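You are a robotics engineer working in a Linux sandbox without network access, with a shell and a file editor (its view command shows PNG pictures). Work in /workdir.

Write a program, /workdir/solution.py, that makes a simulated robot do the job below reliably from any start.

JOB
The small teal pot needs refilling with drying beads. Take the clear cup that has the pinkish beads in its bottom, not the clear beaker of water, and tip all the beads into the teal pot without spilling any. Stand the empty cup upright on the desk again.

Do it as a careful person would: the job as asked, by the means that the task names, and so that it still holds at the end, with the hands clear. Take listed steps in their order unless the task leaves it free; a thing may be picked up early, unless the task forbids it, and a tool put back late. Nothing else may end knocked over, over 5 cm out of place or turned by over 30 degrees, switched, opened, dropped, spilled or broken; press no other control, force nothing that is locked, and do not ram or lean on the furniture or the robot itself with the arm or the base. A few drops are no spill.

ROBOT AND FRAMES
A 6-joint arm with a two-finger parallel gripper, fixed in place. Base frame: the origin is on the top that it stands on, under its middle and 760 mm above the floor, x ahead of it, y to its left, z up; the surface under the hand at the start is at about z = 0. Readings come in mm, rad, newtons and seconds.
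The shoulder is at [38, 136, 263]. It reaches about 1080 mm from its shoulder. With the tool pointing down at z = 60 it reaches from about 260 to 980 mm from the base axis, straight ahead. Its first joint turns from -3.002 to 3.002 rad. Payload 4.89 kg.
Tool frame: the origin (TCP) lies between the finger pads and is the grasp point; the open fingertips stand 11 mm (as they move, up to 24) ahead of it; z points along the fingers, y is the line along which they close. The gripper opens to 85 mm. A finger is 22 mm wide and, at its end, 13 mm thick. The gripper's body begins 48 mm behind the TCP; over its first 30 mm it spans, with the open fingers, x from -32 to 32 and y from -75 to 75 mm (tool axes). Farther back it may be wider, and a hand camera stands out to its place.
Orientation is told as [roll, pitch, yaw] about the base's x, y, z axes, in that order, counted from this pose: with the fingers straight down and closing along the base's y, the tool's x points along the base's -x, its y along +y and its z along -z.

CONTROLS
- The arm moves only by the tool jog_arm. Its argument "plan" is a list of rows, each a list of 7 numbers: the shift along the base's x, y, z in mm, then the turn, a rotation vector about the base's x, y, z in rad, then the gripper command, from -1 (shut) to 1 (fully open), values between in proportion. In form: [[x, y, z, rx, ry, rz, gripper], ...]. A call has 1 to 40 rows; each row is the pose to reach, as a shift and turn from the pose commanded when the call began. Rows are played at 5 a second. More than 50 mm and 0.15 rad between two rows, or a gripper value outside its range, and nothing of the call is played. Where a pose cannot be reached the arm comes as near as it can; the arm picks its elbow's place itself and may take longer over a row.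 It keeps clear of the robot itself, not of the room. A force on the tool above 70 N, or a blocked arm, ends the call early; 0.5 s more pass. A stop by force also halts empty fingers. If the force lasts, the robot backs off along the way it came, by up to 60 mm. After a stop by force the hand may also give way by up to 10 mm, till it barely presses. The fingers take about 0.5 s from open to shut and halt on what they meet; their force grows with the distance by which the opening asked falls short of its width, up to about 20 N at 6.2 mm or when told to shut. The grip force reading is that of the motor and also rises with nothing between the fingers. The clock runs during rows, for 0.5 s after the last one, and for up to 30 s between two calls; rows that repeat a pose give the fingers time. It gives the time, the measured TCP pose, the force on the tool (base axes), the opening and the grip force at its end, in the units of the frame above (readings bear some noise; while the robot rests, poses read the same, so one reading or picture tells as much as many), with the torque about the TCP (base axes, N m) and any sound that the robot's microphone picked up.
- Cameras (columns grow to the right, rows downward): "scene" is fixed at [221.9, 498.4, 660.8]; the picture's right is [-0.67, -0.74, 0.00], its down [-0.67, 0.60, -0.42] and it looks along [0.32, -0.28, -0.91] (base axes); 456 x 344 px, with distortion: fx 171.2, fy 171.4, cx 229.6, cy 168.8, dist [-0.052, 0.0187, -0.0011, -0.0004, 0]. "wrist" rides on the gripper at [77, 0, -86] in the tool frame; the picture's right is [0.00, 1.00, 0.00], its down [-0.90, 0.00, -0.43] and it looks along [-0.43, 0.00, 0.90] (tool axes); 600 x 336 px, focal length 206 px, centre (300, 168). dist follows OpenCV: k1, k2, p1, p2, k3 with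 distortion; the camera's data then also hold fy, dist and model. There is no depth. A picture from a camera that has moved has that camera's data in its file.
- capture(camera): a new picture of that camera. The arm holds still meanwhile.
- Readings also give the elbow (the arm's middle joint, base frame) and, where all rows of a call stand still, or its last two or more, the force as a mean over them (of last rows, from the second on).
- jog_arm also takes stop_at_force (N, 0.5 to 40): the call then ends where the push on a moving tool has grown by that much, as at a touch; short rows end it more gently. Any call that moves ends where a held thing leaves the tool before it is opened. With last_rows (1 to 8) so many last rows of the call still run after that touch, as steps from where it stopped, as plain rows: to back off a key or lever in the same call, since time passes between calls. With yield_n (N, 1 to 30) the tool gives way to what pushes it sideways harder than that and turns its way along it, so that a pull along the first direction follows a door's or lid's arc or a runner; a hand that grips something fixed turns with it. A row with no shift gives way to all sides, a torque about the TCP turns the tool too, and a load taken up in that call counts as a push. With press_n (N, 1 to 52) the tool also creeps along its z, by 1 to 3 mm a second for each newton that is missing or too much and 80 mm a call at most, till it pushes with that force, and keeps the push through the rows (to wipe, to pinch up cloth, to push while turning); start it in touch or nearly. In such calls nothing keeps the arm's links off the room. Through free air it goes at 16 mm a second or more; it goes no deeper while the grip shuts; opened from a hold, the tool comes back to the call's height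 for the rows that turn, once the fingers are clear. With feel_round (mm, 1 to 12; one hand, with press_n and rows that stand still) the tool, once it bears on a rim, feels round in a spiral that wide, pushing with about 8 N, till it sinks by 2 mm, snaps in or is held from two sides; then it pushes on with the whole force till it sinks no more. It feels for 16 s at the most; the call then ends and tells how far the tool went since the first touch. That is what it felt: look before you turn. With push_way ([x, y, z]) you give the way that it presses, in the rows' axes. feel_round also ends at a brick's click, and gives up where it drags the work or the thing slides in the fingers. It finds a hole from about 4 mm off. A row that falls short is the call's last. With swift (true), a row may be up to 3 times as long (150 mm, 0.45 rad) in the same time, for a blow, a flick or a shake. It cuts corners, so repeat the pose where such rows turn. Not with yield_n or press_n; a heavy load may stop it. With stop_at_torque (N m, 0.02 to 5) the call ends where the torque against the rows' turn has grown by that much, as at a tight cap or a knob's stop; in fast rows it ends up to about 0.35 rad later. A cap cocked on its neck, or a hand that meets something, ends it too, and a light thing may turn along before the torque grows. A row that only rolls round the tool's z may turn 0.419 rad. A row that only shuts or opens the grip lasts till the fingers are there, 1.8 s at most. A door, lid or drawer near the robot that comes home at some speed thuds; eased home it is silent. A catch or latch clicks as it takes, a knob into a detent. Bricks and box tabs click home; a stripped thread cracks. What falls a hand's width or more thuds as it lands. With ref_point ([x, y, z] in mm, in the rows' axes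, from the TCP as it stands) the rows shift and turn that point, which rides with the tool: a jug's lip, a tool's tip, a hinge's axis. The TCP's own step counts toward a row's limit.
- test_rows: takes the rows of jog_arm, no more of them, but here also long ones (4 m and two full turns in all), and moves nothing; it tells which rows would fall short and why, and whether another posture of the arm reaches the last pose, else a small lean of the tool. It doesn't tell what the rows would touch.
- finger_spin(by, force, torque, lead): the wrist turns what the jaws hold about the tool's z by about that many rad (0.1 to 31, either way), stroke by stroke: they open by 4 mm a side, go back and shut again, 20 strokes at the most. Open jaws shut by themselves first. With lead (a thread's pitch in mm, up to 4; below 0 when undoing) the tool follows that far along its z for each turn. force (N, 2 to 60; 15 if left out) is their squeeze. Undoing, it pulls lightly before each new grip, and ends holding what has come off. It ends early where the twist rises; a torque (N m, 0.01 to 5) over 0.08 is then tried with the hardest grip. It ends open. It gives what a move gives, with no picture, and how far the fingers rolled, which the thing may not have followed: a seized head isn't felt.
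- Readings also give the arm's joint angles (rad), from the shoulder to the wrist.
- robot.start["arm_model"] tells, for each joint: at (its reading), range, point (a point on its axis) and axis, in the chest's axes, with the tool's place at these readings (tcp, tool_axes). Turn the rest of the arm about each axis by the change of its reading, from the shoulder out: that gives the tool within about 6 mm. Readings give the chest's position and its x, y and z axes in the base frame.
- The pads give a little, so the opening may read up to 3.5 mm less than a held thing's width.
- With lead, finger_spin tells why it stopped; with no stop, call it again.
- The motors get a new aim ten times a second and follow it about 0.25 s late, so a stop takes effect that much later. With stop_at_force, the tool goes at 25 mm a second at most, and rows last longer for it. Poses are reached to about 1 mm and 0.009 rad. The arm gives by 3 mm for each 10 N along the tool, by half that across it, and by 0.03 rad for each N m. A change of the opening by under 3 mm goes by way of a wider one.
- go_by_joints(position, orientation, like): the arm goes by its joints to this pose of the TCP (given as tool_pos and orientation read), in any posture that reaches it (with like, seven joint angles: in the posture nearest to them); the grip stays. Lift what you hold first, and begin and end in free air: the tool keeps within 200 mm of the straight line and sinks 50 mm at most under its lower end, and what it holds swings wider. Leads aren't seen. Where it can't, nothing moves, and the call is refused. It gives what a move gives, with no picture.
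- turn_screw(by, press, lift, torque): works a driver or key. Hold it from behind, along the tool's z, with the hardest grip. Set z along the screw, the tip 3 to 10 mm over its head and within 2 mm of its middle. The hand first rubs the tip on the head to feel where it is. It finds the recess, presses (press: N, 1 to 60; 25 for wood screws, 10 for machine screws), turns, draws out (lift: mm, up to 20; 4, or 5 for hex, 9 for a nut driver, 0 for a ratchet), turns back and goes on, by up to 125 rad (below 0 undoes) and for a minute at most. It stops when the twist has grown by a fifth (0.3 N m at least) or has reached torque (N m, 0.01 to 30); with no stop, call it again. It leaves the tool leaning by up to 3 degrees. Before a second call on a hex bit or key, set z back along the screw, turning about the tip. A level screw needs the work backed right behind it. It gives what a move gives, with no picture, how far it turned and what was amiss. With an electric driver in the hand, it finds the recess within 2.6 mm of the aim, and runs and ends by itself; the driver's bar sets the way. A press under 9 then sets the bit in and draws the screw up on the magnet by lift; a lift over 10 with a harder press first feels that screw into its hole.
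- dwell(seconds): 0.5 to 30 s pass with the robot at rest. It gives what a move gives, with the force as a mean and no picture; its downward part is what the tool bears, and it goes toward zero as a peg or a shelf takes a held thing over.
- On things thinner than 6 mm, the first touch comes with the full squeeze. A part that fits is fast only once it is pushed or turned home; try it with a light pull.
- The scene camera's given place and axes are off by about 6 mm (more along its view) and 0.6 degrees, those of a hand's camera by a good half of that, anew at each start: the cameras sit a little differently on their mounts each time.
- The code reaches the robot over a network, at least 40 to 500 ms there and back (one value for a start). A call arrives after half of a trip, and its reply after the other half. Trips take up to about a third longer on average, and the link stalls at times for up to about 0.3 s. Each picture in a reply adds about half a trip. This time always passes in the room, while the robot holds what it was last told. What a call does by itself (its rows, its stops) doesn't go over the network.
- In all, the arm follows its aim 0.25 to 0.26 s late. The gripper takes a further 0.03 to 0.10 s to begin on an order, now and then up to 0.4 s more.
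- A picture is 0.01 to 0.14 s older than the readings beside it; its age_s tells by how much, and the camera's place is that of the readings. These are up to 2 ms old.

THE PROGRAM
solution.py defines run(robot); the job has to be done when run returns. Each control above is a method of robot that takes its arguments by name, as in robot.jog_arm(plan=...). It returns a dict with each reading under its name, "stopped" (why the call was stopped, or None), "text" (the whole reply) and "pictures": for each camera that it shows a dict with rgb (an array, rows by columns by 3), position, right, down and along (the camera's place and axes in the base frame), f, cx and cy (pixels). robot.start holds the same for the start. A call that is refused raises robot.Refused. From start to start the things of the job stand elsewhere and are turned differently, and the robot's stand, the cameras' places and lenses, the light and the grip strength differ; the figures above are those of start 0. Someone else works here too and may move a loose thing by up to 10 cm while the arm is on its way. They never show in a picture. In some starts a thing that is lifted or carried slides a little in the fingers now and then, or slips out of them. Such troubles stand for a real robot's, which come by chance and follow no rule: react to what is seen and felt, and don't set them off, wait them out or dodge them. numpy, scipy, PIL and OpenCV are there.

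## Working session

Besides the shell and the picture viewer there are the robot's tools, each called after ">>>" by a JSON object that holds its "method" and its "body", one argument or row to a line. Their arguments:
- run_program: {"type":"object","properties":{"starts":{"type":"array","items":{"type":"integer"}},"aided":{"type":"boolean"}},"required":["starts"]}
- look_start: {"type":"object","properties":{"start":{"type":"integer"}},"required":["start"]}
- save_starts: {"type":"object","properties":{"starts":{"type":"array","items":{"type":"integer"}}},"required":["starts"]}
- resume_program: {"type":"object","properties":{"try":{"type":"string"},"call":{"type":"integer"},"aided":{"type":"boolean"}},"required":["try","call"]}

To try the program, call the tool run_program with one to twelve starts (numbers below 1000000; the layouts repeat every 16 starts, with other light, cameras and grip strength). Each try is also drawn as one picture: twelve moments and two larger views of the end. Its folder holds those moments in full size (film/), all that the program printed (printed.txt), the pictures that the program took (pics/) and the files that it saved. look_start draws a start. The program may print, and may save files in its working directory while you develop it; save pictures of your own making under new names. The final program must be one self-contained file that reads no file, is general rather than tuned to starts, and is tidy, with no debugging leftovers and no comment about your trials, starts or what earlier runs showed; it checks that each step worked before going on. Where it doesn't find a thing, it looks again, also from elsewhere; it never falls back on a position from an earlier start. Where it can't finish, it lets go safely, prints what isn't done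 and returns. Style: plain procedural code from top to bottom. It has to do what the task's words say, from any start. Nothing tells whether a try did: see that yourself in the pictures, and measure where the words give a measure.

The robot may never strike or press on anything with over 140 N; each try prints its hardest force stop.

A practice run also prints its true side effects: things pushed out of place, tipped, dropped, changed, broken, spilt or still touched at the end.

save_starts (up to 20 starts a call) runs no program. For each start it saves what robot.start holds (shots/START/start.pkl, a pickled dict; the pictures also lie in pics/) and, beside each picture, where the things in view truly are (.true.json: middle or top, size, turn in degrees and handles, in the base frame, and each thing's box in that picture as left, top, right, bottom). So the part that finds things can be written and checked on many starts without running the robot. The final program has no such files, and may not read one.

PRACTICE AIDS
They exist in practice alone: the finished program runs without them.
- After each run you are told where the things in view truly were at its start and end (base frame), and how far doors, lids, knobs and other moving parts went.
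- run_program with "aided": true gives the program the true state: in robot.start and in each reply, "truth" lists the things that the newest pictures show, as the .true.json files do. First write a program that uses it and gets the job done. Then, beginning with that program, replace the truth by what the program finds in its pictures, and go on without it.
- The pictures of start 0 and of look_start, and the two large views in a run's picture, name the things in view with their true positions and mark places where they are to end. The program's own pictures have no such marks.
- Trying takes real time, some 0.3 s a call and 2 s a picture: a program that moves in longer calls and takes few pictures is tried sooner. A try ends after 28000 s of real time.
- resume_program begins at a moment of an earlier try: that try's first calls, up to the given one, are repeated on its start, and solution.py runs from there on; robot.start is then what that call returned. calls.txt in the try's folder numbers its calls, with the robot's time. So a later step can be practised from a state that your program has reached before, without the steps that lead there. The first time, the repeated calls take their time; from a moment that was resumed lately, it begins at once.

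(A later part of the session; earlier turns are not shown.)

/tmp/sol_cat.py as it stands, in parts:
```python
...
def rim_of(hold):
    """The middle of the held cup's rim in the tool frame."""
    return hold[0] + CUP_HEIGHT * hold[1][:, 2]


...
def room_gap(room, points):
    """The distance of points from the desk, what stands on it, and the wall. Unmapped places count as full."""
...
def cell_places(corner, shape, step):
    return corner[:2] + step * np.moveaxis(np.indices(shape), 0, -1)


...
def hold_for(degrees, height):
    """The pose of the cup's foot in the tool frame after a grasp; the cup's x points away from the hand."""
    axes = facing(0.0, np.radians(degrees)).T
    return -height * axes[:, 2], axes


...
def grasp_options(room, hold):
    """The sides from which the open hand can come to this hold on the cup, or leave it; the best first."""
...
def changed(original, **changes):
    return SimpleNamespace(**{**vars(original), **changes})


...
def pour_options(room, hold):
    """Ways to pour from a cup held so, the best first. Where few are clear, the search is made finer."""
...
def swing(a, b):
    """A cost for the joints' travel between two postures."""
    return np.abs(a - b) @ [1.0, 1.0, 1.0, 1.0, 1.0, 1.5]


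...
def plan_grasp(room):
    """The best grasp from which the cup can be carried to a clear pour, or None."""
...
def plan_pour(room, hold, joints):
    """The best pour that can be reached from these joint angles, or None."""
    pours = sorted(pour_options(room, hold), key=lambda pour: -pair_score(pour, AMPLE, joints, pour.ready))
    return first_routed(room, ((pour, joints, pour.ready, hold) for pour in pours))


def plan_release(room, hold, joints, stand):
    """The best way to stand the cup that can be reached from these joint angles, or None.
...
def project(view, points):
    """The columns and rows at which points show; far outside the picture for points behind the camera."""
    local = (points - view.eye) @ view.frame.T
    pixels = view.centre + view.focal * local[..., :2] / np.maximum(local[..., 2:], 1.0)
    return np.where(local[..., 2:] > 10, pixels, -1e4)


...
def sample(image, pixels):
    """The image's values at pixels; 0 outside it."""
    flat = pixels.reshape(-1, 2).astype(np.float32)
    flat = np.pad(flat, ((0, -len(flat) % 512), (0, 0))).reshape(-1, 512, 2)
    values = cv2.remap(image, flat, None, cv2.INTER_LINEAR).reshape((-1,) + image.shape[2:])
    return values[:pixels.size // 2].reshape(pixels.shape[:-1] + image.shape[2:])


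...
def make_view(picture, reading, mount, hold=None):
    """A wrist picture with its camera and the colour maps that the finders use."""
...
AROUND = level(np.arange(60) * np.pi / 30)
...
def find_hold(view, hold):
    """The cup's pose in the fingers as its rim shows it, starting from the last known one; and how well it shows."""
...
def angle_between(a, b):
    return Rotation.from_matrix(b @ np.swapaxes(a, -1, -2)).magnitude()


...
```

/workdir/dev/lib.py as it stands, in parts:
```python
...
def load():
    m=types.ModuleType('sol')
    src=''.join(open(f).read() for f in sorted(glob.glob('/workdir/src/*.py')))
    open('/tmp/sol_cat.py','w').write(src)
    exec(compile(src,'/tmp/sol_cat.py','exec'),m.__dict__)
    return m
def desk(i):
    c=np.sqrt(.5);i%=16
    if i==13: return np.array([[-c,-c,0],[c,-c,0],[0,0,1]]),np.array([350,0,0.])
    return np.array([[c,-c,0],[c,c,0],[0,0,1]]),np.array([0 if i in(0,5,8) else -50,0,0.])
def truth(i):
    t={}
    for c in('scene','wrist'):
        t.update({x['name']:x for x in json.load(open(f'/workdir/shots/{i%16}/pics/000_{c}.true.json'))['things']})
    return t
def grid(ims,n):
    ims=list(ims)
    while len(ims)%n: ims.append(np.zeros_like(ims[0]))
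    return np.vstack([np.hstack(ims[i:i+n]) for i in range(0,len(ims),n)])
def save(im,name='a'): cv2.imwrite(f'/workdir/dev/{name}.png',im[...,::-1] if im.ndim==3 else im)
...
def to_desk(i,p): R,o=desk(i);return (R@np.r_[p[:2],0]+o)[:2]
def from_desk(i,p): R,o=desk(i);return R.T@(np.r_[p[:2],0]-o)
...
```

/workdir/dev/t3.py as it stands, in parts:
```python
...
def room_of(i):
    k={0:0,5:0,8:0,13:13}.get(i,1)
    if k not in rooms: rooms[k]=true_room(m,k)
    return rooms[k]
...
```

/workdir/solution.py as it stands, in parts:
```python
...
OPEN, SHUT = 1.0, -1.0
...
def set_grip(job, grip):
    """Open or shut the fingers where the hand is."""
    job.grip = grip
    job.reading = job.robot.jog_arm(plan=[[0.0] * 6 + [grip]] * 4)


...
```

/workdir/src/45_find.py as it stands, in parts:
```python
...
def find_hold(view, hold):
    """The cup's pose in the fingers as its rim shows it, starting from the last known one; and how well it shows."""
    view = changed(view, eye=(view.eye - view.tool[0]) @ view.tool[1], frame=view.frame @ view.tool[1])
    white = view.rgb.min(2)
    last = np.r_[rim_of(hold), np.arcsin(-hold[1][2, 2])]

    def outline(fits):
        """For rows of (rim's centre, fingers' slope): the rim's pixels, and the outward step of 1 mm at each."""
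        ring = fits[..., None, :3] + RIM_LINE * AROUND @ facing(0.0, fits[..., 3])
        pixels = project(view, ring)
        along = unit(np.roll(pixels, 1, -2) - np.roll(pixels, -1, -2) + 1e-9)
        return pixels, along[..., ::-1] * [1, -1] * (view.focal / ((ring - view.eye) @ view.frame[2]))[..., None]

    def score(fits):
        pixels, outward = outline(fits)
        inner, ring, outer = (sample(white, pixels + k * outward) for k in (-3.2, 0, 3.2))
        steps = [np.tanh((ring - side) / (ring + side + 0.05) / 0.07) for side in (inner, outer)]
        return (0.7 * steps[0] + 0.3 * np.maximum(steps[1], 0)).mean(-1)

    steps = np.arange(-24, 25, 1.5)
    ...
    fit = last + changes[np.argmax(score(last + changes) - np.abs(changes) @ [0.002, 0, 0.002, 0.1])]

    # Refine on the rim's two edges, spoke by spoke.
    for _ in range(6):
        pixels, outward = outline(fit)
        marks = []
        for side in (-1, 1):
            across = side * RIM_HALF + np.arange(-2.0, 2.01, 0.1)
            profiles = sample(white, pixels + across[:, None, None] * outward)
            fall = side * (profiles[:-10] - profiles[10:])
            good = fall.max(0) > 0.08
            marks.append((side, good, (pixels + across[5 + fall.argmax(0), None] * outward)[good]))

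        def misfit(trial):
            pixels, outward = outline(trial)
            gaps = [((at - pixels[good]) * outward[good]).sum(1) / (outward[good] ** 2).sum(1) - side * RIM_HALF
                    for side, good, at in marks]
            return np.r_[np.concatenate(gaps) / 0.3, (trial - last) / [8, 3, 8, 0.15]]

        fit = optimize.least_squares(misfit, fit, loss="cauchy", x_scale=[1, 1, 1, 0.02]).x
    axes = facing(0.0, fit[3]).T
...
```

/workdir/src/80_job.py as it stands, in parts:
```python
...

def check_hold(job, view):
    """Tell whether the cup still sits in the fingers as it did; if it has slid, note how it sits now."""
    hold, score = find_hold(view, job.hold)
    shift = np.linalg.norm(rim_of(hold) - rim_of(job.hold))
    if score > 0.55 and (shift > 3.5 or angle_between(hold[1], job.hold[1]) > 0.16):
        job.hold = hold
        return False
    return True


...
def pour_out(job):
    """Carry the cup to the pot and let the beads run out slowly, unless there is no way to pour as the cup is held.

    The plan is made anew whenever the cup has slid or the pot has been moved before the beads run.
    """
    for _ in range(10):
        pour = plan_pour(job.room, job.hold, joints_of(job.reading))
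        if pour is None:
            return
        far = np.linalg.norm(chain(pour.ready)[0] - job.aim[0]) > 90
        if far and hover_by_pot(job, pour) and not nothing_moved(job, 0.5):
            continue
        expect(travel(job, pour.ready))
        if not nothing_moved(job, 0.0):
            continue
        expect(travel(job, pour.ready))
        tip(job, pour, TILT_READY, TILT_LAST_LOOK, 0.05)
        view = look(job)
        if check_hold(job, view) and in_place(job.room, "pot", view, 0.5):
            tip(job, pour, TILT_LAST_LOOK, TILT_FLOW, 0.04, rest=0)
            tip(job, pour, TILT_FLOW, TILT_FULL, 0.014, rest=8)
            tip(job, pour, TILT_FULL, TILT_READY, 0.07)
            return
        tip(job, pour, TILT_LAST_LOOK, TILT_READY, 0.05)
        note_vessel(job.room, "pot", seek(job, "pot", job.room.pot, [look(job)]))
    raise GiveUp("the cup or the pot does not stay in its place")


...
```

View /workdir/dev/a.png

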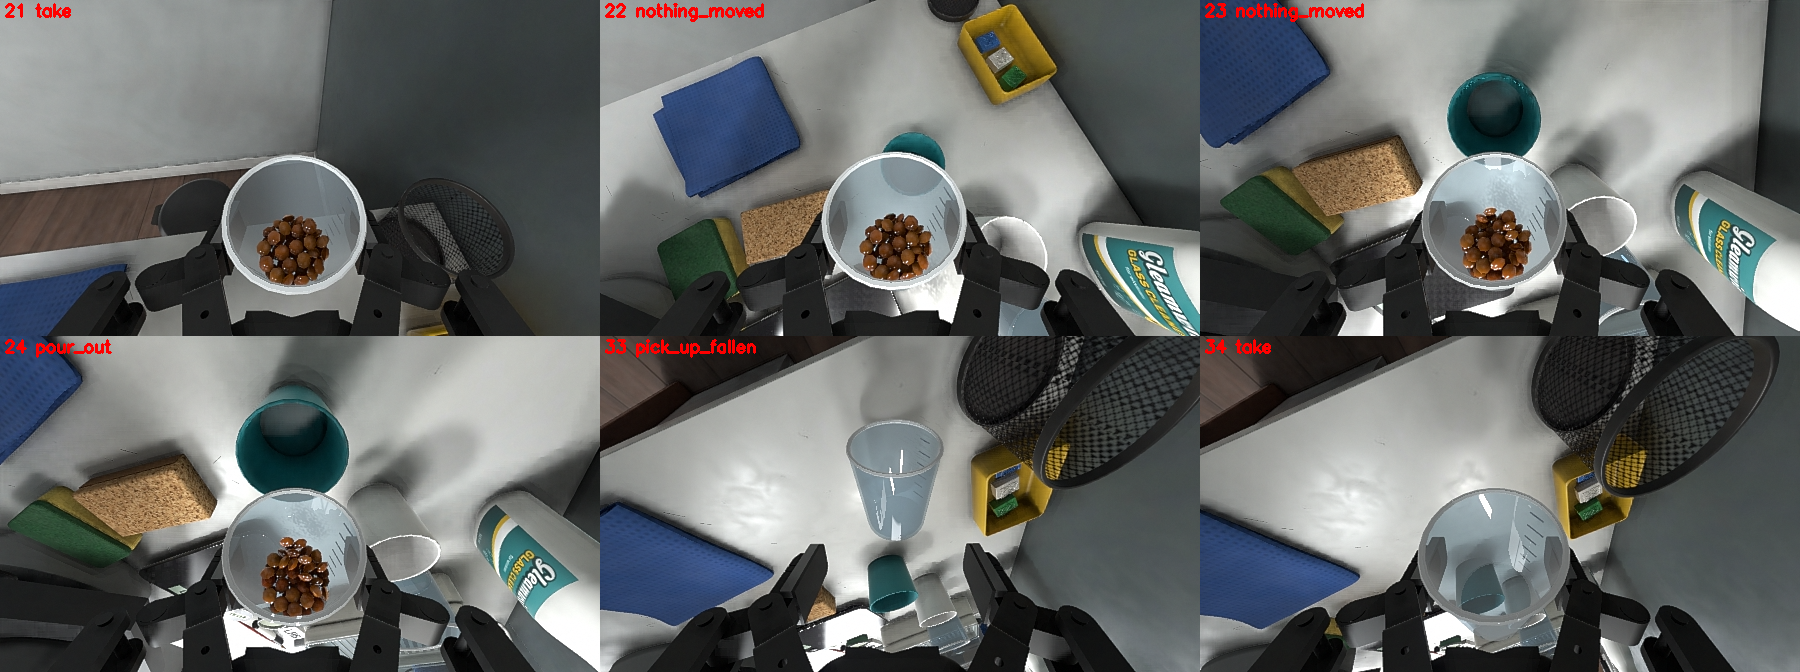

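```bash
cd /workdir/dev && cat t24.py; ls ../runs | tr '\n' ' '; python - <<'E'
import pickle
L=pickle.load(open('/workdir/runs/021_start55/log.pkl','rb'))
print([t for t in L[24][1]['truth'] if 'cup' in t['name'] and 'desic' in t['name']])
E
```

```text
from lib import *
import re,time,os
m=load();ims=[];E=[]
m.RIM_LINE=float(os.environ.get('R',m.RIM_LINE));m.RIM_HALF=float(os.environ.get('H',m.RIM_HALF))
for d in sorted(sum((glob.glob(f'../runs/{p}*') for p in sys.argv[1:]),[])):
    L=pickle.load(open(d+'/log.pkl','rb'));rm=pickle.load(open(d+'/room.pkl','rb'))
    sl=float(re.findall(r'plan_grasp.*slope (\S+)',open(d+'/trace.txt').read())[-1]);h0=m.hold_for(sl,dict(m.GRASPS)[round(sl)]);h=h0
    for k,(tag,r) in enumerate(L):
        if tag not in('check_hold','confirm') or not 55<r['grip_width']<75: continue
        v=m.make_view(r['pictures']['wrist'],r,rm['mount']);t0=time.time();h1,sc=m.find_hold(v,h);t0=time.time()-t0
        c=[x for x in r['truth'] if x['name']=='desiccant cup'][0];mid=(np.array(c['centre'])-v.tool[0])@v.tool[1]
        ax=v.tool[1]@h1[1][:,2];rim=h1[0]+85*h1[1][:,2];a=rim-mid;e=h1[0]+42.5*h1[1][:,2]-mid
        E.append(np.r_[e,np.degrees(np.arccos(ax[2]))-c['tilt']])
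        if not os.environ.get('Q'): print(d[-2:],k,f'sl {sl:.0f} sc {sc:.2f} est {np.degrees(np.arcsin(-h1[1][2,2])):.1f} tilt {np.degrees(np.arccos(ax[2])):.0f}/{c.get("tilt")} err',e,'true',mid-(h0[0]+42.5*h0[1][:,2]),'w',r['grip_width'])
        im=cv2.resize(r['pictures']['wrist']['rgb'][116:336,200:420],None,fx=1.35,fy=1.35)
        for p in m.project(v,v.tool[0]+(rim+m.RIM_LINE*m.AROUND[::2]@h1[1].T)@v.tool[1].T): cv2.circle(im,tuple(np.rint((p-[200,116]+.5)*1.35-.5).astype(int)),1,(255,0,0),-1)
        cv2.putText(im,f'{d[-2:]} {k}',(4,16),0,.55,(255,0,0),2);ims.append(im)
        if sc>.55: h=h1
E=np.array(E);print('mean',E.mean(0),'sd',E.std(0),'max',abs(E).max(0),t0)
save(grid(ims[:18],6))
002_start1 003_start0 004_start8 005_start8 006_start8 007_start10 007_start13 008_start10 009_start10 009_start13 009_start14 009_start3 009_start6 009_start8 010_start0 010_start10 010_start13 010_start5 011_start0 011_start10 011_start13 011_start5 012_start2 013_start2 014_start16 014_start17 014_start19 014_start26 014_start29 014_start30 015_start29 016_start31 016_start36 016_start39 016_start41 016_start42 016_start43 016_start44 016_start45 017_start32 017_start35 017_start37 017_start46 018_start32 018_start35 018_start37 018_start46 019_start49 019_start52 019_start55 019_start60 020_start49 020_start50 020_start52 020_start55 020_start60 021_start49 021_start55 [{'name': 'desiccant cup', 'centre': [273.0, 300.0, 105.0], 'size': [68.0, 66.0, 85.0], 'yaw': 172.0, 'tilt': 76, 'foot_top_z': [52.0, 158.0]}]
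```

```bash
cd /workdir/dev && cat > t34.py <<'E'
# collect hold pictures
from lib import *
import re
m=load();S=[]
for d in sorted(sum((glob.glob(f'../runs/{p}*') for p in ('01[4-9]','02')),[])):
    try: L=pickle.load(open(d+'/log.pkl','rb'));rm=pickle.load(open(d+'/room.pkl','rb'));T=open(d+'/trace.txt').read().split('\n')
    except FileNotFoundError: continue
    h=None
    for l in T:
        g=re.match(r'plan_(grasp|righting).*slope (\S+)',l)
        if g: sl=round(float(g[2]));h=m.hold_for(sl,dict(m.GRASPS)[sl])
        g=re.match(r'  pic (\d+)',l)
        if g and h is not None:
            r=L[int(g[1])][1]
            c=[x for x in r.get('truth',[]) if x['name']=='desiccant cup']
            if 55<r['grip_width']<75 and c: S.append((d[8:],int(g[1]),r,rm['mount'],h,c[0]))
pickle.dump(S,open('holds.pkl','wb'));print(len(S))
E
python t34.py
cat > t35.py <<'E'
from lib import *
import os,time
from multiprocessing import Pool
m=load();S=pickle.load(open('holds.pkl','rb'))
def one(s):
    d,k,r,mount,h,c=s
    v=m.make_view(r['pictures']['wrist'],r,mount);t0=time.time();h1,sc=m.find_hold(v,h);t0=time.time()-t0
    mid=(np.array(c['centre'])-v.tool[0])@v.tool[1];ax=v.tool[1]@h1[1][:,2];e=h1[0]+42.5*h1[1][:,2]-mid
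    return np.r_[sc,e,np.degrees(np.arccos(ax[2]))-c['tilt'],c['tilt'],t0]
with Pool(os.cpu_count()) as p: E=np.array(p.map(one,S))
print('mean',E.mean(0).round(2),'sd',E.std(0).round(2))
for s,e in zip(S,E):
    if e[0]<.7 or abs(e[1:4]).max()>4 or abs(e[4])>5: print(s[0],s[1],f'{e[0]:.2f}',e[1:6])
E
nproc; python t35.py
```

```text
2Traceback (most recent call last):
  File "/workdir/dev/t34.py", line 11, in <module>
    if g: sl=round(float(g[2]));h=m.hold_for(sl,dict(m.GRASPS)[sl])
                                                ~~~~~~~~~~~~~~^^^^
KeyError: 46
Traceback (most recent call last):
  File "/workdir/dev/t35.py", line 4, in <module>
    m=load();S=pickle.load(open('holds.pkl','rb'))
                           ~~~~^^^^^^^^^^^^^^^^^^
FileNotFoundError: [Errno 2] No such file or directory: 'holds.pkl'
```

```bash
cd /workdir/dev && sed -i 's/dict(m.GRASPS)\[sl\]/dict(m.GRASPS).get(sl,57)/' t34.py && python t34.py && time python t35.py
```

```text
136
mean [ 0.8  0.3 -0.3  0.   0.5 31.8  0.5] sd [ 0.2  1.   0.8  1.8  2.4 29.1  0.2]
014_start16 21 0.94 [-0.3 -0.2 -3.3  6.4 25. ]
014_start29 25 0.39 [-0.4 -0.1 -1.3  0.5 59. ]
014_start30 23 0.70 [-0.4 -0.3  2.3 -4.  63. ]
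016_start31 20 0.67 [ 0.9 -0.8 -1.2  0.2 60. ]
016_start39 22 0.56 [ 1.3  0.2  2.9 -7.6 61. ]
016_start39 23 0.53 [ 0.1 -0.6 -1.1 -1.7 67. ]
016_start42 22 0.68 [ 1.   0.7  0.6  0.4 60. ]
016_start43 22 0.92 [ 2.  -0.8  4.   3.3  1. ]
016_start44 21 0.58 [ 1.6 -0.7  2.9 -5.4 60. ]
016_start45 26 0.47 [-0.8  0.5  0.5  0.4 60. ]
018_start32 23 0.60 [-1.1 -0.3 -2.1  2.9 25. ]
019_start52 21 0.58 [ 0.9 -0.2  0.5 -0.4 61. ]
019_start52 22 0.36 [-0.2 -0.3  0.1 -0.3 77. ]
019_start55 23 0.60 [-0.5 -0.5  3.6 -6.3 59. ]
019_start55 24 0.55 [-1.3  0.   4.  -5.6 75. ]
019_start60 22 0.31 [ 0.6  0.5  0.9  0.6 59. ]
019_start60 23 0.23 [ 0.6 -0.3  0.4  0.5 75. ]
020_start50 21 0.44 [ 3.4  0.2 -6.2  1.9 60. ]
020_start50 22 0.37 [-1.6  0.9  3.1 -0.7 76. ]
020_start52 22 0.56 [-0.1  0.5  0.4 -0.6 75. ]
020_start55 23 0.57 [-0.3  0.9  3.4 -5.4 60. ]
020_start55 24 0.59 [-0.6  0.   3.5 -5.3 76. ]
020_start60 22 0.30 [-2.9  0.3 -1.5  1.6 60. ]
020_start60 23 0.52 [ 4.4 -0.3 -0.2  0.7 76. ]
021_start55 23 0.50 [-1.  -0.5  3.7 -5.1 60. ]
021_start55 24 0.56 [-0.8 -0.5  3.5 -5.2 76. ]
021_start55 34 0.22 [ 3.1  0.2 -3.3 -1.5 87. ]
real	0m36.871s
user	0m59.810s
sys	0m10.960s
```

```bash
cd /workdir && cp src/45_find.py dev/45_find.bak && python - <<'E'
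p='src/45_find.py';s=open(p).read()
s=s.replace('''    white = view.rgb.min(2)
    last =''','''    shade = np.log(view.rgb + 0.05)
    last =''')
s=s.replace('''    def score(fits):
        pixels, outward = outline(fits)
        inner, ring, outer = (sample(white, pixels + k * outward) for k in (-3.2, 0, 3.2))
        steps = [np.tanh((ring - side) / (ring + side + 0.05) / 0.07) for side in (inner, outer)]
        return (0.7 * steps[0] + 0.3 * np.maximum(steps[1], 0)).mean(-1)
''','''    def unlike_rim(pixels, beside):
        """How far the colours at the pixels beside a ring are from the ring's own, which the light decides."""
        return np.linalg.norm(sample(shade, beside) - np.median(sample(shade, pixels), -2, keepdims=True), axis=-1)

    def score(fits):
        pixels, outward = outline(fits)
        inner, ring, outer = unlike_rim(pixels, np.array([pixels + k * outward for k in (-3.2, 0, 3.2)]))
        return (np.tanh((inner - ring) / 0.12) + np.tanh((outer - ring) / 0.12)).mean(-1) / 2
''')
s=s.replace('''            profiles = sample(white, pixels + across[:, None, None] * outward)
            fall = side * (profiles[:-10] - profiles[10:])
            good = fall.max(0) > 0.08
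            marks.append((side, good, (pixels + across[5 + fall.argmax(0), None] * outward)[good]))
''','''            profiles = np.exp(-0.6 * unlike_rim(pixels, pixels + across[:, None, None] * outward))
            fall = side * (profiles[:-10] - profiles[10:])
            good = fall.max(0) > 0.06
            marks.append((side, good, (pixels + across[5 + fall.argmax(0), None] * outward)[good]))
''')
open(p,'w').write(s)
E
cd dev; time python t35.py
```

```text
mean [ 0.8  0.2 -0.3  0.   0.6 31.8  0.9] sd [ 0.1  1.1  0.8  1.7  1.9 29.1  0.3]
014_start16 21 0.87 [-0.3 -0.4 -2.9  6.1 25. ]
014_start26 21 0.46 [ 1.   0.3  3.1 -1.  56. ]
014_start29 25 0.70 [ 1.  -1.1 -1.8  0.5 59. ]
014_start30 23 0.66 [-1.1 -0.4  1.4  0.4 63. ]
016_start39 23 0.66 [ 2.9 -0.5 -0.5 -0.7 67. ]
016_start42 22 0.60 [ 1.1  0.5  1.7  0.2 60. ]
016_start43 21 0.49 [ 0.  -0.5  1.5  0.2 60. ]
016_start43 23 0.66 [-2.1 -0.7 10.4 -2.2  3. ]
016_start44 21 0.69 [ 2.4 -0.4  1.9 -2.2 60. ]
016_start45 26 0.57 [ 0.5 -0.3  0.8  0.3 60. ]
017_start37 21 0.68 [-0.6 -1.5 -1.7  1.9  0. ]
018_start32 23 0.54 [-0.9 -0.7 -2.   2.8 25. ]
018_start35 23 0.70 [ 4.3 -1.1  3.3 -9.5 60. ]
018_start35 27 0.70 [ 3.7 -1.   3.  -8.  76. ]
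018_start46 25 0.57 [-0.6  0.6  1.3  0.1 60. ]
019_start52 22 0.64 [ 0.1 -0.9 -0.9  0.6 77. ]
019_start60 21 0.69 [ 3.8  0.7 -0.2  0.2 24. ]
020_start60 21 0.68 [ 1.   1.1 -2.6  1.2 25. ]
real	1m4.642s
user	1m38.636s
sys	0m26.951s
```

```bash
cd /workdir/dev && cat > t36.py <<'E'
from lib import *
m=load();S=pickle.load(open('holds.pkl','rb'));ims=[]
for a in sys.argv[1:]:
    dd,kk=a.split(':')
    d,k,r,mount,h,c=next(s for s in S if s[0]==dd and s[1]==int(kk))
    v=m.make_view(r['pictures']['wrist'],r,mount);h1,sc=m.find_hold(v,h)
    im=cv2.resize(r['pictures']['wrist']['rgb'][126:316,205:395],None,fx=2.3,fy=2.3,interpolation=cv2.INTER_CUBIC)
    for p in m.project(v,v.tool[0]+(m.rim_of(h1)+m.RIM_LINE*m.AROUND[::2]@h1[1].T)@v.tool[1].T): cv2.circle(im,tuple(np.rint((p-[205,126]+.5)*2.3-.5).astype(int)),1,(255,0,0),-1)
    cv2.putText(im,f'{a} {sc:.2f}',(4,16),0,.55,(255,0,0),2);ims.append(im)
save(grid(ims,4))
E
python t36.py 014_start26:21 016_start43:21 016_start43:23 018_start35:23 018_start32:23 019_start60:23 016_start45:26 018_start46:25
```

```text
(no output)
```

View /workdir/dev/a.png

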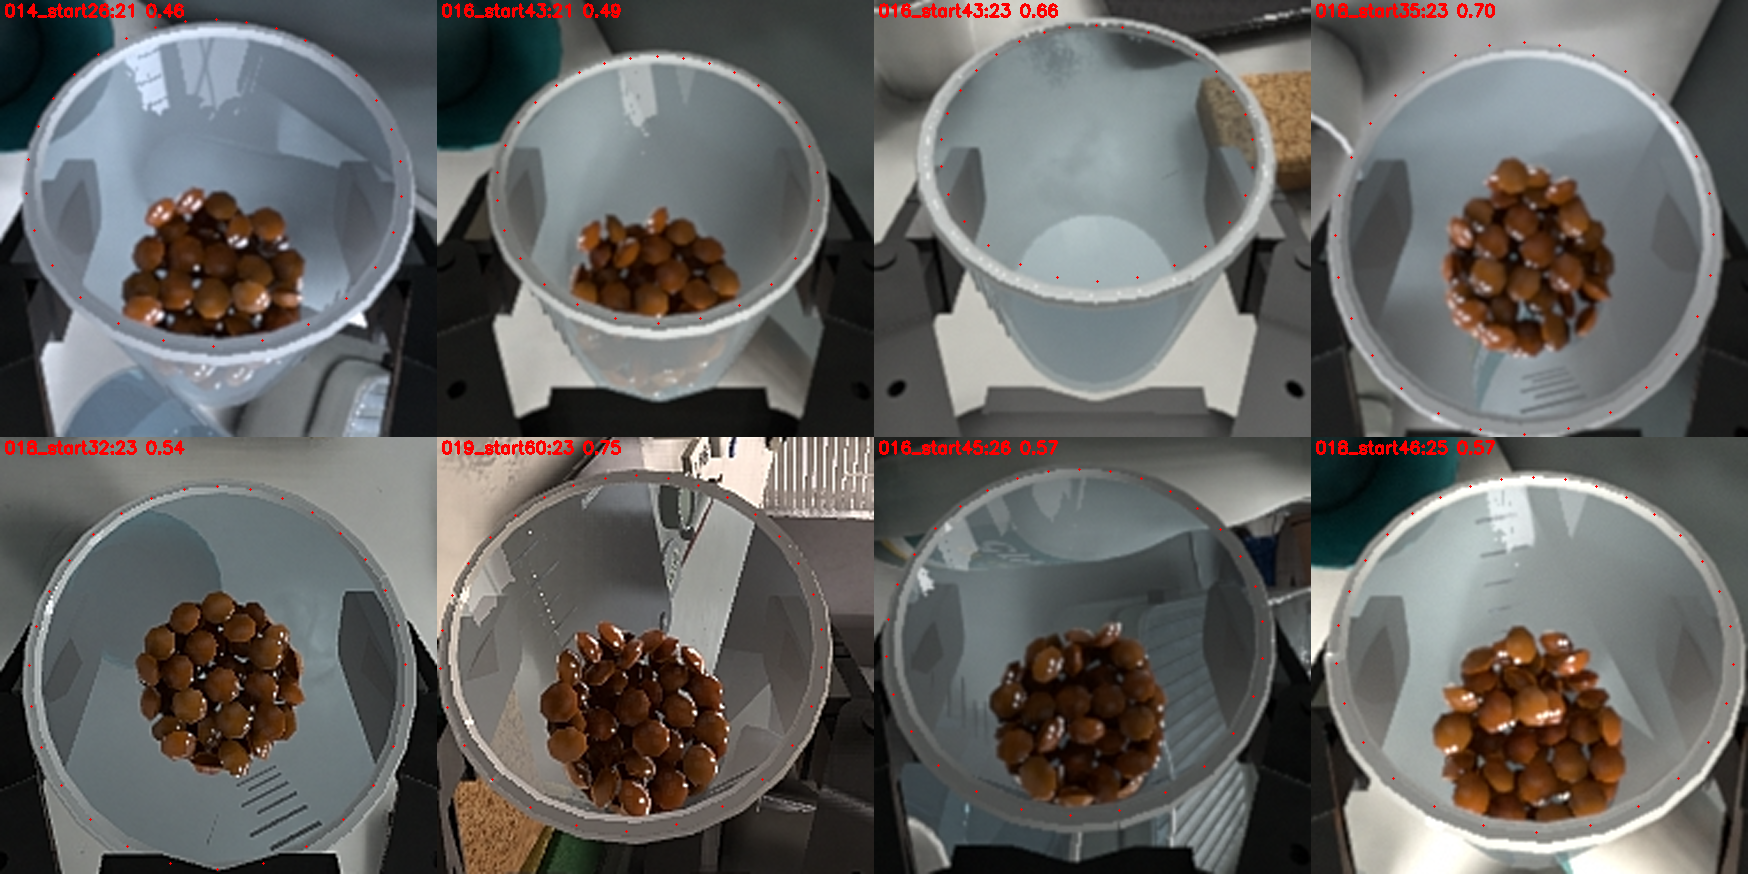

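```bash
cd /workdir && cp dev/45_find.bak src/45_find.py && python - <<'E'
p='src/45_find.py';s=open(p).read()
s=s.replace('''    white = view.rgb.min(2)
    last =''','''    shade = np.log(view.rgb + 0.05)
    last =''')
s=s.replace('''        inner, ring, outer = (sample(white, pixels + k * outward) for k in (-3.2, 0, 3.2))
        steps = [np.tanh((ring - side) / (ring + side + 0.05) / 0.07) for side in (inner, outer)]
        return (0.7 * steps[0] + 0.3 * np.maximum(steps[1], 0)).mean(-1)
''','''        inner, ring, outer = (sample(shade, pixels + k * outward) for k in (-3.0, 0, 3.0))
        edges = sum(np.tanh(np.linalg.norm(ring - side, axis=-1) / 0.2) for side in (inner, outer))
        return (0.4 * edges + 0.2 * np.tanh((ring - inner)[..., 0] / 0.1)).mean(-1)
''')
s=s.replace('''            profiles = sample(white, pixels + across[:, None, None] * outward)
            fall = side * (profiles[:-10] - profiles[10:])
            good = fall.max(0) > 0.08
            marks.append((side, good, (pixels + across[5 + fall.argmax(0), None] * outward)[good]))
''','''            profiles = sample(view.rgb, pixels + across[:, None, None] * outward)
            steps = side * (profiles[:-10] - profiles[10:])
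            contrast = np.linalg.norm(steps, axis=-1) + 0.5 * steps[..., 0]
            good = contrast.max(0) > 0.08
            marks.append((side, good, (pixels + across[5 + contrast.argmax(0), None] * outward)[good]))
''')
open(p,'w').write(s)
E
cd dev; time python t35.py
```

```text
mean [ 0.9  0.2 -0.3  0.   0.4 31.8  0.5] sd [ 0.1  0.8  0.8  1.5  2.  29.1  0.1]
014_start16 21 0.95 [-0.3 -0.2 -3.4  6.6 25. ]
016_start39 23 0.78 [ 2.2 -0.5  1.9 -7.  67. ]
016_start44 21 0.81 [ 1.8 -0.7  3.1 -5.7 60. ]
019_start52 22 0.70 [-0.2 -0.4  0.6 -0.7 77. ]
020_start50 21 0.67 [-0.7 -0.3 -0.2 -0.2 60. ]
020_start50 22 0.69 [-0.9  0.2 -1.2  0.5 76. ]
020_start55 23 0.76 [-0.2  0.6  3.  -5.1 60. ]
020_start55 24 0.79 [-0.5 -0.   3.3 -5.1 76. ]
020_start60 22 0.69 [-0.2  0.2  1.6  0.1 60. ]
021_start55 23 0.70 [ 0.2 -2.2 -5.3  5.2 60. ]
021_start55 24 0.78 [-0.7 -0.6  3.5 -5.3 76. ]
021_start55 34 0.67 [ 2.7  0.  -3.2  1.4 87. ]
real	0m37.330s
user	1m1.494s
sys	0m11.260s
```

```bash
cd /workdir/dev && cat > t37.py <<'E'
from lib import *
import os,time
from multiprocessing import Pool
m=load();S=pickle.load(open('holds.pkl','rb'))
def one(d):
    out=[];h=None;pm=None
    for dd,k,r,mount,h0,c in S:
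        if dd!=d: continue
        if h is None or h0 is not hb: h=hb=h0
        v=m.make_view(r['pictures']['wrist'],r,mount);h1,sc=m.find_hold(v,h)
        mid=(np.array(c['centre'])-v.tool[0])@v.tool[1]
        sh=np.linalg.norm(m.rim_of(h1)-m.rim_of(h));an=m.angle_between(h1[1],h[1])
        trig=sh>3.5 or an>.16
        out.append(f'{c["tilt"]}°:{sh:.1f}/{np.degrees(an):.0f}'+('*' if trig else '')+('' if pm is None or np.linalg.norm(mid-pm)<2.5 else f'(T{np.linalg.norm(mid-pm):.0f})'));pm=mid
        if trig: h=h1
    return d+' '+'  '.join(out)
with Pool(2) as p: print('\n'.join(p.map(one,sorted({s[0] for s in S}))))
E
python t37.py
```

```text
014_start16 0°:1.0/3  25°:4.2/8*  61°:1.3/2  1°:1.9/5
014_start17 0°:3.2/1  25°:2.9/1  56°:2.6/3  9°:8.5/3*(T12)
014_start19 0°:1.7/2  25°:2.2/1  61°:2.2/1  2°:2.5/1
014_start26 0°:2.6/1  56°:2.6/4(T5)  10°:5.3/7*(T3)
014_start29 0°:1.3/1  23°:0.8/1  59°:0.2/1  2°:1.0/1
014_start30 0°:1.9/4  28°:2.1/1  63°:3.9/5*  4°:3.1/1
016_start31 0°:1.4/3  60°:1.0/1  0°:1.4/2
016_start36 0°:1.1/3  62°:4.3/1*(T4)  61°:0.4/1  5°:1.4/3
016_start39 2°:5.4/0*  26°:0.5/0  61°:2.3/5  67°:3.2/6  1°:5.1/3*(T7)  3°:1.0/1
016_start41 0°:1.0/0  60°:1.0/1  0°:0.8/0
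016_start42 0°:1.4/0  60°:1.6/1  0°:1.0/0
016_start43 3°:10.7/0*  26°:6.0/2*(T6)  60°:1.3/2  1°:9.5/4*(T9)  3°:0.4/0
016_start44 0°:1.9/4  25°:0.9/2  60°:1.3/6  0°:2.3/3
016_start45 0°:1.2/1  25°:1.0/1  60°:1.3/0  12°:1.0/1
017_start32 0°:1.9/2
017_start35 0°:1.5/3
017_start37 0°:1.4/1
017_start46 2°:4.6/2*
018_start32 0°:0.6/3  25°:0.6/2  27°:0.6/0  25°:0.6/3  60°:0.9/0  76°:1.0/0  0°:0.8/2
018_start35 0°:2.0/3  25°:1.2/1  60°:1.3/1  30°:1.7/1  25°:1.5/1  60°:1.4/1  76°:1.1/1  0°:1.9/3
018_start37 0°:1.6/3  25°:1.6/2  60°:1.9/2  60°:1.7/1  76°:2.1/2  0°:1.7/4
018_start46 0°:0.9/1  60°:2.0/0  34°:1.3/0  60°:2.5/3  76°:1.9/0
019_start49 0°:1.3/1  26°:6.6/2*(T6)  23°:5.5/2*(T6)  24°:0.5/0  57°:7.0/2*(T8)  60°:0.5/0  76°:0.2/0
019_start52 1°:2.7/2  61°:2.1/0  77°:1.9/1
019_start55 0°:2.5/0  25°:3.7/0*  59°:5.3/3*(T7)  75°:1.1/2
019_start60 0°:3.5/2  24°:3.3/2  59°:2.6/1  75°:2.6/1
020_start49 0°:1.6/3  25°:3.1/1(T3)  57°:8.7/2*(T6)  60°:0.5/0  75°:0.5/0
020_start50 0°:1.0/2  25°:0.6/2  60°:1.4/0  76°:1.1/2
020_start52 2°:1.2/1  59°:0.2/2  75°:0.1/2
020_start55 0°:4.7/1*  27°:4.1/1*(T3)  60°:1.9/5  76°:3.4/8
020_start60 0°:2.6/3  25°:2.3/2  60°:2.3/0  76°:2.2/1
021_start49 0°:0.7/1  26°:7.4/2*(T7)  24°:0.9/1  55°:5.5/4*(T6)  59°:0.3/0  74°:0.3/1
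021_start55 2°:7.4/0*  25°:1.7/0  60°:0.3/4  76°:0.3/5  87°:3.9/2*(T7)  85°:2.4/2  2°:2.5/3
```

```bash
cd /workdir && python - <<'E'
p='src/80_job.py';s=open(p).read()
s=s.replace('''def check_hold(job, view):
    """Tell whether the cup still sits in the fingers as it did; if it has slid, note how it sits now."""''','''def check_hold(job, view, slack=3.5):
    """Tell whether the cup still sits in the fingers as it did; if it has slid, note how it sits now."""''')
s=s.replace('''(shift > 3.5 or angle_between(hold[1], job.hold[1]) > 0.16)''','''(shift > slack or angle_between(hold[1], job.hold[1]) > slack / 22)''')
s=s.replace('''if check_hold(job, view) and in_place''','''if check_hold(job, view, slack=5.0) and in_place''')
open(p,'w').write(s)
E
cat > dev/x9.py <<'E'


# ---- development only: drop the full cup just after lifting it
_po=pour_out;_dropped=[]
def pour_out(job):
    if _dropped: return _po(job)
    _dropped.append(1)
    job.hold=None;set_grip(job,OPEN);job.robot.dwell(seconds=1);raise Slipped
E
cat src/*.py dev/x6.py dev/x9.py > solution.py
```

```text
(no output)
```

>>> {"method": "run_program", "body": {
  "starts": [65,68,75],
  "aided": true
}}

```text
start 65: the program ran to its end; ended at 176 s after 77 calls; force stops 0; side effects: none; picture: runs/022_start65/film.png
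truly, at the start (base frame, mm): desiccant cup middle [149.0, 434.0, 43.0], turned 125.0 degrees; desiccant pot middle [288.0, 357.0, 30.0], turned 102.0 degrees; folded cleaning cloth middle [-14.0, 325.0, 10.0], turned -41.0 degrees
truly, at the end (base frame, mm): desiccant cup middle [138.0, 447.0, 43.0], turned 128.0 degrees; desiccant pot middle [288.0, 357.0, 30.0], turned 102.0 degrees; brush cup middle [368.0, 297.0, 38.0], turned -45.0 degrees; sanding block middle [138.0, 237.0, 15.0], turned 35.0 degrees; failed print middle [345.0, 529.0, 11.0], turned -27.0 degrees; failed print middle [320.0, 554.0, 10.0], turned -36.0 degrees; scrap tray middle [322.0, 555.0, 18.0], turned -45.0 degrees; failed print middle [295.0, 579.0, 8.0], turned -45.0 degrees; pen pot middle [222.0, 640.0, 49.0], turned -45.0 degrees; water beaker middle [435.0, 230.0, 55.0], turned -45.0 degrees; folded cleaning cloth middle [-14.0, 325.0, 10.0], turned -41.0 degrees; sponge middle [60.0, 159.0, 16.0]; bench scale middle [237.0, 96.0, 9.0], turned -45.0 degrees
truly, parts that move: spray bottle trigger turns from 0 (shut) to 20 (open) degrees: -0 at the start, -0 to -0 on the way, -0 at the end; dryer lid turns from 0 (shut) to 95 (open) degrees: -0 at the start, -0 to -0 on the way, -0 at the end; bench scale tare button slides from 0 (shut) to 2 (open) mm: -0 at the start, -0 to -0 on the way, -0 at the end
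The beads are in the pot and the empty cup stands upright.

start 68: the program ran to its end; ended at 230 s after 82 calls; force stops 0; side effects: none; picture: runs/022_start68/film.png
truly, at the start (base frame, mm): desiccant cup middle [238.0, 473.0, 43.0], turned -50.0 degrees; desiccant pot middle [221.0, 332.0, 30.0], turned -27.0 degrees; masking tape middle [424.0, 470.0, 515.0], turned 124.0 degrees; spray bottle trigger middle [501.0, 355.0, 225.0], turned to -0.0 degrees (shut 0.0, open 20.0); brush cup middle [368.0, 297.0, 38.0], turned -45.0 degrees; spray bottle middle [527.0, 329.0, 135.0], turned -45.0 degrees; water beaker middle [435.0, 230.0, 55.0], turned -45.0 degrees
truly, at the end (base frame, mm): desiccant cup middle [270.0, 473.0, 43.0], turned -54.0 degrees; desiccant pot middle [221.0, 332.0, 30.0], turned -27.0 degrees; sanding block middle [138.0, 237.0, 15.0], turned 35.0 degrees; folded cleaning cloth middle [-14.0, 325.0, 10.0], turned -41.0 degrees; brush cup middle [368.0, 297.0, 38.0], turned -45.0 degrees; sponge middle [60.0, 159.0, 16.0]; bench scale middle [237.0, 95.0, 9.0], turned -45.0 degrees; failed print middle [345.0, 529.0, 11.0], turned -27.0 degrees; failed print middle [320.0, 554.0, 10.0], turned -36.0 degrees; scrap tray middle [322.0, 555.0, 18.0], turned -45.0 degrees; failed print middle [296.0, 578.0, 8.0], turned -45.0 degrees; water beaker middle [435.0, 230.0, 55.0], turned -45.0 degrees; pen pot middle [223.0, 640.0, 49.0], turned -45.0 degrees; spray bottle trigger middle [501.0, 355.0, 225.0], turned to -0.0 degrees (shut 0.0, open 20.0); spray bottle middle [527.0, 329.0, 135.0], turned -45.0 degrees; bench scale tare button middle [215.0, -4.0, 19.0], slid to -0.0 (shut 0.0, open 2.0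)
truly, parts that move: spray bottle trigger turns from 0 (shut) to 20 (open) degrees: -0 at the start, -0 to -0 on the way, -0 at the end; dryer lid turns from 0 (shut) to 95 (open) degrees: -0 at the start, -0 to -0 on the way, -0 at the end; bench scale tare button slides from 0 (shut) to 2 (open) mm: -0 at the start, -0 to -0 on the way, -0 at the end
The beads are in the pot and the empty cup stands upright.

start 75: the program ran to its end; ended at 227 s after 82 calls; force stops 0; side effects: none; picture: runs/022_start75/film.png
truly, at the start (base frame, mm): desiccant cup middle [187.0, 388.0, 43.0], turned 149.0 degrees; desiccant pot middle [395.0, 451.0, 30.0], turned -105.0 degrees; masking tape middle [424.0, 470.0, 515.0], turned 124.0 degrees; spray bottle trigger middle [501.0, 355.0, 225.0], turned to -0.0 degrees (shut 0.0, open 20.0); safety goggles middle [416.0, 465.0, 679.0], turned 135.0 degrees; brush cup middle [368.0, 297.0, 38.0], turned -45.0 degrees; spray bottle middle [527.0, 329.0, 135.0], turned -45.0 degrees; water beaker middle [435.0, 230.0, 55.0], turned -45.0 degrees; failed print middle [345.0, 529.0, 11.0], turned -27.0 degrees; scrap tray middle [322.0, 555.0, 18.0], turned -45.0 degrees; failed print middle [320.0, 554.0, 10.0], turned -36.0 degrees; sanding block middle [138.0, 237.0, 15.0], turned 35.0 degrees; failed print middle [296.0, 578.0, 8.0], turned -45.0 degrees; bench scale middle [237.0, 95.0, 9.0], turned -45.0 degrees; pen pot middle [223.0, 640.0, 49.0], turned -45.0 degrees
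truly, at the end (base frame, mm): desiccant cup middle [183.0, 374.0, 43.0], turned 130.0 degrees; desiccant pot middle [395.0, 451.0, 30.0], turned -105.0 degrees; spray bottle trigger middle [501.0, 355.0, 225.0], turned to -0.0 degrees (shut 0.0, open 20.0); failed print middle [345.0, 529.0, 11.0], turned -27.0 degrees; brush cup middle [368.0, 297.0, 38.0], turned -45.0 degrees; spray bottle middle [527.0, 329.0, 135.0], turned -45.0 degrees; scrap tray middle [322.0, 555.0, 18.0], turned -45.0 degrees; failed print middle [320.0, 554.0, 10.0], turned -36.0 degrees; failed print middle [296.0, 578.0, 8.0], turned -45.0 degrees; water beaker middle [435.0, 230.0, 55.0], turned -45.0 degrees; pen pot middle [223.0, 640.0, 49.0], turned -45.0 degrees; masking tape middle [424.0, 470.0, 515.0], turned 124.0 degrees; sanding block middle [138.0, 237.0, 15.0], turned 35.0 degrees; bench scale middle [237.0, 95.0, 9.0], turned -45.0 degrees; dryer lid middle [549.0, 40.0, 124.0], turned to -0.0 degrees (shut 0.0, open 95.0); folded cleaning cloth middle [-14.0, 325.0, 10.0], turned -41.0 degrees
truly, parts that move: spray bottle trigger turns from 0 (shut) to 20 (open) degrees: -0 at the start, -0 to -0 on the way, -0 at the end; dryer lid turns from 0 (shut) to 95 (open) degrees: -0 at the start, -0 to -0 on the way, -0 at the end; bench scale tare button slides from 0 (shut) to 2 (open) mm: -0 at the start, -0 to -0 on the way, -0 at the end
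The beads are in the pot and the empty cup stands upright.
```

```bash
cd /workdir/dev && cat > t38.py <<'E'
from lib import *
for d in sorted(sum((glob.glob(f'../runs/{p}*') for p in sys.argv[1:]),[])):
    try: L=pickle.load(open(d+'/log.pkl','rb'))
    except FileNotFoundError: continue
    i=int(d.split('start')[1]);seen={n:(-1,np.array(t['centre'])) for n,t in truth(i).items() if 'desic' in n};out=[];held=False
    for k,(tag,r) in enumerate(L):
        held|=r.get('grip_width',85)<80
        for t in r.get('truth',[]):
            n=t['name'];c=np.array(t['centre'])
            if n=='failed print' or n.startswith(('filament','spool')) or (n=='desiccant cup' and held): continue
            if sum(x['name']==n for x in r['truth'])>1: continue
            if n in seen and np.linalg.norm(c-seen[n][1])>4: out.append(f'{n}@{seen[n][0]}->{k} {c-seen[n][1]}')
            seen[n]=k,c
    if out: print(d[8:],out[:4])
E
python t38.py 0
```

```text
005_start8 ['desiccant pot@4->5 [ 9. -9. 13.]', 'desiccant pot@5->6 [-28.  29. -13.]']
012_start2 ['masking tape@9->12 [-216.  215.  202.]', 'masking tape@17->27 [ 216. -215. -202.]']
013_start2 ['masking tape@9->12 [-216.  215.  202.]', 'masking tape@17->21 [ 216. -215. -202.]']
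014_start16 ['masking tape@9->14 [-216.  216.  202.]', 'masking tape@16->18 [ 216. -216. -202.]']
014_start17 ['masking tape@12->14 [-216.  215.  202.]', 'masking tape@14->21 [ 216. -215. -202.]']
014_start19 ['masking tape@9->13 [-216.  215.  202.]', 'masking tape@13->21 [ 216. -215. -202.]']
016_start31 ['masking tape@9->14 [-216.  215.  202.]', 'masking tape@14->17 [ 216. -215. -202.]']
016_start39 ['masking tape@6->13 [-215.  215.  202.]', 'masking tape@14->18 [ 215. -215. -202.]']
016_start42 ['masking tape@9->12 [-215.  215.  202.]', 'masking tape@16->19 [ 215. -215. -202.]']
017_start32 ['masking tape@8->12 [-215.  215.  202.]', 'masking tape@12->19 [ 215. -215. -202.]']
017_start35 ['masking tape@0->1 [ 216. -215. -202.]', 'masking tape@11->15 [-216.  215.  202.]']
018_start32 ['masking tape@9->16 [-215.  215.  202.]', 'masking tape@16->19 [ 215. -215. -202.]']
018_start35 ['masking tape@0->1 [ 216. -215. -202.]', 'masking tape@11->15 [-216.  215.  202.]', 'masking tape@15->22 [ 216. -215. -202.]']
018_start46 ['brush cup@26->27 [11. -3.  0.]']
019_start60 ['masking tape@8->12 [-216.  215.  202.]', 'masking tape@12->18 [ 216. -215. -202.]']
020_start50 ['masking tape@8->13 [-216.  215.  202.]', 'masking tape@13->20 [ 216. -215. -202.]']
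020_start60 ['masking tape@8->12 [-216.  215.  202.]', 'masking tape@12->18 [ 216. -215. -202.]']
```

```bash
cd /workdir && grep -h "jog" runs/01[4-9]*/trace.txt runs/02*/trace.txt | grep -v "as much as was\|changed by as much" | grep -o "stopped.*\|\[('.*" | sed 's/[0-9.]\+/N/g' | cut -c1-150 | sort | uniq -c; grep -l "out of reach" runs/01[4-9]*/trace.txt runs/02*/trace.txt; grep -c "" runs/016*/calls.txt | head -3; awk 'length>120{print FILENAME": "FNR": "length}' src/*.py
```

```text
      4 [('hardest press of base, trunk or arm so far', 'N N')]
      1 [('out of reach, approached as far as the arm can', "row N (row N: the arm would meet the robot's body; short by N mm and N rad)")]
      1 [('the forearm leant on something, up to N N', ''), ('hardest press of base, trunk or arm so far', 'N N')]
      1 stopped in row N: the arm was blocked (forearm on something outside); the commanded pose is now the measured one [('the forearm leant on something, up
      2 stopped in row N: the held thing left the tool; the commanded pose is now the measured one 
runs/021_start49/trace.txt
runs/016_start31/calls.txt:57
runs/016_start36/calls.txt:59
runs/016_start39/calls.txt:69
src/45_find.py: 118: 121
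src/45_find.py: 206: 124
src/50_map.py: 24: 124
src/50_map.py: 71: 122
src/70_look.py: 75: 124
src/80_job.py: 156: 121
```

```bash
cd /workdir/dev && cat t3.py; python - <<'E'
from lib import *
for i in range(16):
    t=truth(i)
    try:
        c,p=(to_desk(i,t['desiccant '+n]['centre']) for n in('cup','pot'));print(i,c,p,round(np.linalg.norm(c-p)),desk(i)[1][0])
    except KeyError as e: print(i,e)
E
```

```text
from lib import *
import time
m=load();rooms={}
def rep(i,room):
    t0=time.time();g=m.plan_grasp(room);R,o=desk(i);a0=np.arctan2(R[0,1],R[0,0])
    s=f'{i}'
    if g is None: print(s,'NONE');return
    t1=time.time();p=m.plan_pour(room,g.hold,g.lifted);t2=time.time();w=m.plan_release(m.changed(room,cup=None),g.hold,p.ready,room.cup);t2=time.time()-t2;D=np.degrees
    print(s,f'slope {D(np.arcsin(-g.hold[1][2,2])):.0f} head {D(g.heading-a0)%360:.0f} gap {g.gap:.0f} | dir {D(p.way[0]-a0)%360:.0f} side {D(p.way[1]):.0f} extra {p.way[2]} gap {p.gap:.0f} swing {m.swing(g.lifted,p.ready):.1f} {t1-t0:.1f}s | shift {np.linalg.norm(w.cup-room.cup):.0f} gap {w.gap:.0f} swing {m.swing(w.lifted,p.ready):.1f} {t2:.1f}s',flush=True)
def room_of(i):
    k={0:0,5:0,8:0,13:13}.get(i,1)
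    if k not in rooms: rooms[k]=true_room(m,k)
    return rooms[k]
if __name__=='__main__':
  for i in range(16):
    room=room_of(i);t=truth(i)
    room.cup=np.array(t['desiccant cup']['centre'][:2]);room.pot=np.array(t['desiccant pot']['centre'][:2])
    rep(i,room)
0 [-128.   522.6] [-306.9  476.6] 185 0.0
1 [-250.8  411.5] [-98.8 456.1] 158 -50.0
2 [-331.4  424.3] [-167.4  437. ] 165 -50.0
3 [-287.6  470.9] [-149.   462.4] 139 -50.0
4 [-216.2  502.8] [-129.2  390.3] 142 -50.0
5 [-316.8  427.1] [-160.5  475.9] 164 0.0
6 [-344.9  492.9] [-204.1  504.9] 141 -50.0
7 [-342.7  485.1] [-120.7  427.1] 229 -50.0
8 [-306.2  498.5] [-172.5  429.9] 150 0.0
9 [-358.3  388.9] [-105.9  491.4] 272 -50.0
10 [-346.3  396.7] [-57.8 620.1] 365 -50.0
11 [-192.1  406.6] [-89.6 598.2] 217 -50.0
12 [-237.4  477.3] [-137.7  425.7] 112 -50.0
13 [-291.3  384. ] [-24.8 579.8] 331 350.0
14 [-186.5  439.1] [-86.1 606. ] 195 -50.0
15 [-267.8  507.7] [-178.   398.1] 142 -50.0
```

```bash
cd /workdir/dev && cat > t39.py <<'E'
from t3 import *
from multiprocessing import Pool
def one(seed):
    rng=np.random.default_rng(seed);i=[0,1,1,13][seed%4];room=m.changed(room_of(i))
    while True:
        c=from_desk(i,rng.uniform([-360,360],[-90,560]));p=from_desk(i,rng.uniform([-340,360],[-20,625]))
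        if np.linalg.norm(c-p)>105 and m.room_gap(room,c+[0,0,50])>49.9 and min(m.room_gap(room,p+[0,0,50]),0*m.room_gap(room,p)+50)>49.9: 
            cells=m.cell_places(room.corner,room.heights.shape,5.)
            if all(room.heights[np.linalg.norm(cells-x[:2],axis=-1)<r].max()==0 for x,r in((c,55),(p,55))): break
    room.cup,room.pot=c[:2],p[:2]
    t0=time.time();g=m.plan_grasp(room);s=f'{seed} L{i} cup {to_desk(i,c).round()} pot {to_desk(i,p).round()} '
    if g is None:
        return s+f'NONE grasps {[len(m.grasp_options(room,m.hold_for(*x))) for x in m.GRASPS]} pours {[len(m.pour_options(room,m.hold_for(*x))) for x in m.GRASPS]}'
    p=m.plan_pour(room,g.hold,g.lifted);w=p and m.plan_release(m.changed(room,cup=None),g.hold,p.ready,room.cup)
    if w is None: return s+'NO POUR/RELEASE'
    return (s+f'gaps {g.gap:.0f} {p.gap:.0f} {w.gap:.0f} swing {m.swing(g.lifted,p.ready):.1f}') if min(g.gap,p.gap,w.gap)<12 else None
if __name__=='__main__':
    for k in(0,1,13): room_of(k)
    with Pool(2) as P: R=P.map(one,range(int(sys.argv[1]),int(sys.argv[2])),1)
    print('\n'.join(r for r in R if r));print(sum(r is None for r in R),'fine of',len(R))
E
export OMP_NUM_THREADS=1; time python t39.py 0 100
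```

```text
16 L0 cup [-318.  498.] pot [-33. 621.] NONE grasps [2, 2, 5, 8, 18, 24, 24] pours [0, 0, 0, 0, 0, 0, 0]
28 L0 cup [-346.  426.] pot [-60. 612.] gaps 28 10 28 swing 3.5
30 L1 cup [-243.  384.] pot [-51. 606.] gaps 29 7 29 swing 8.3
34 L1 cup [-229.  518.] pot [-58. 598.] gaps 16 11 16 swing 2.6
35 L13 cup [-269.  452.] pot [-41. 611.] NONE grasps [0, 0, 4, 7, 11, 15, 20] pours [0, 1, 0, 0, 0, 0, 0]
60 L0 cup [-127.  470.] pot [-30. 623.] NONE grasps [1, 2, 4, 6, 11, 14, 15] pours [0, 0, 0, 0, 0, 0, 0]
75 L13 cup [-108.  510.] pot [-43. 611.] NONE grasps [0, 1, 4, 6, 10, 11, 12] pours [0, 0, 0, 0, 0, 0, 0]
93 L1 cup [-320.  499.] pot [-67. 608.] gaps 23 12 23 swing 2.3
92 fine of 100
real	2m25.840s
user	4m26.989s
sys	0m17.127s
```

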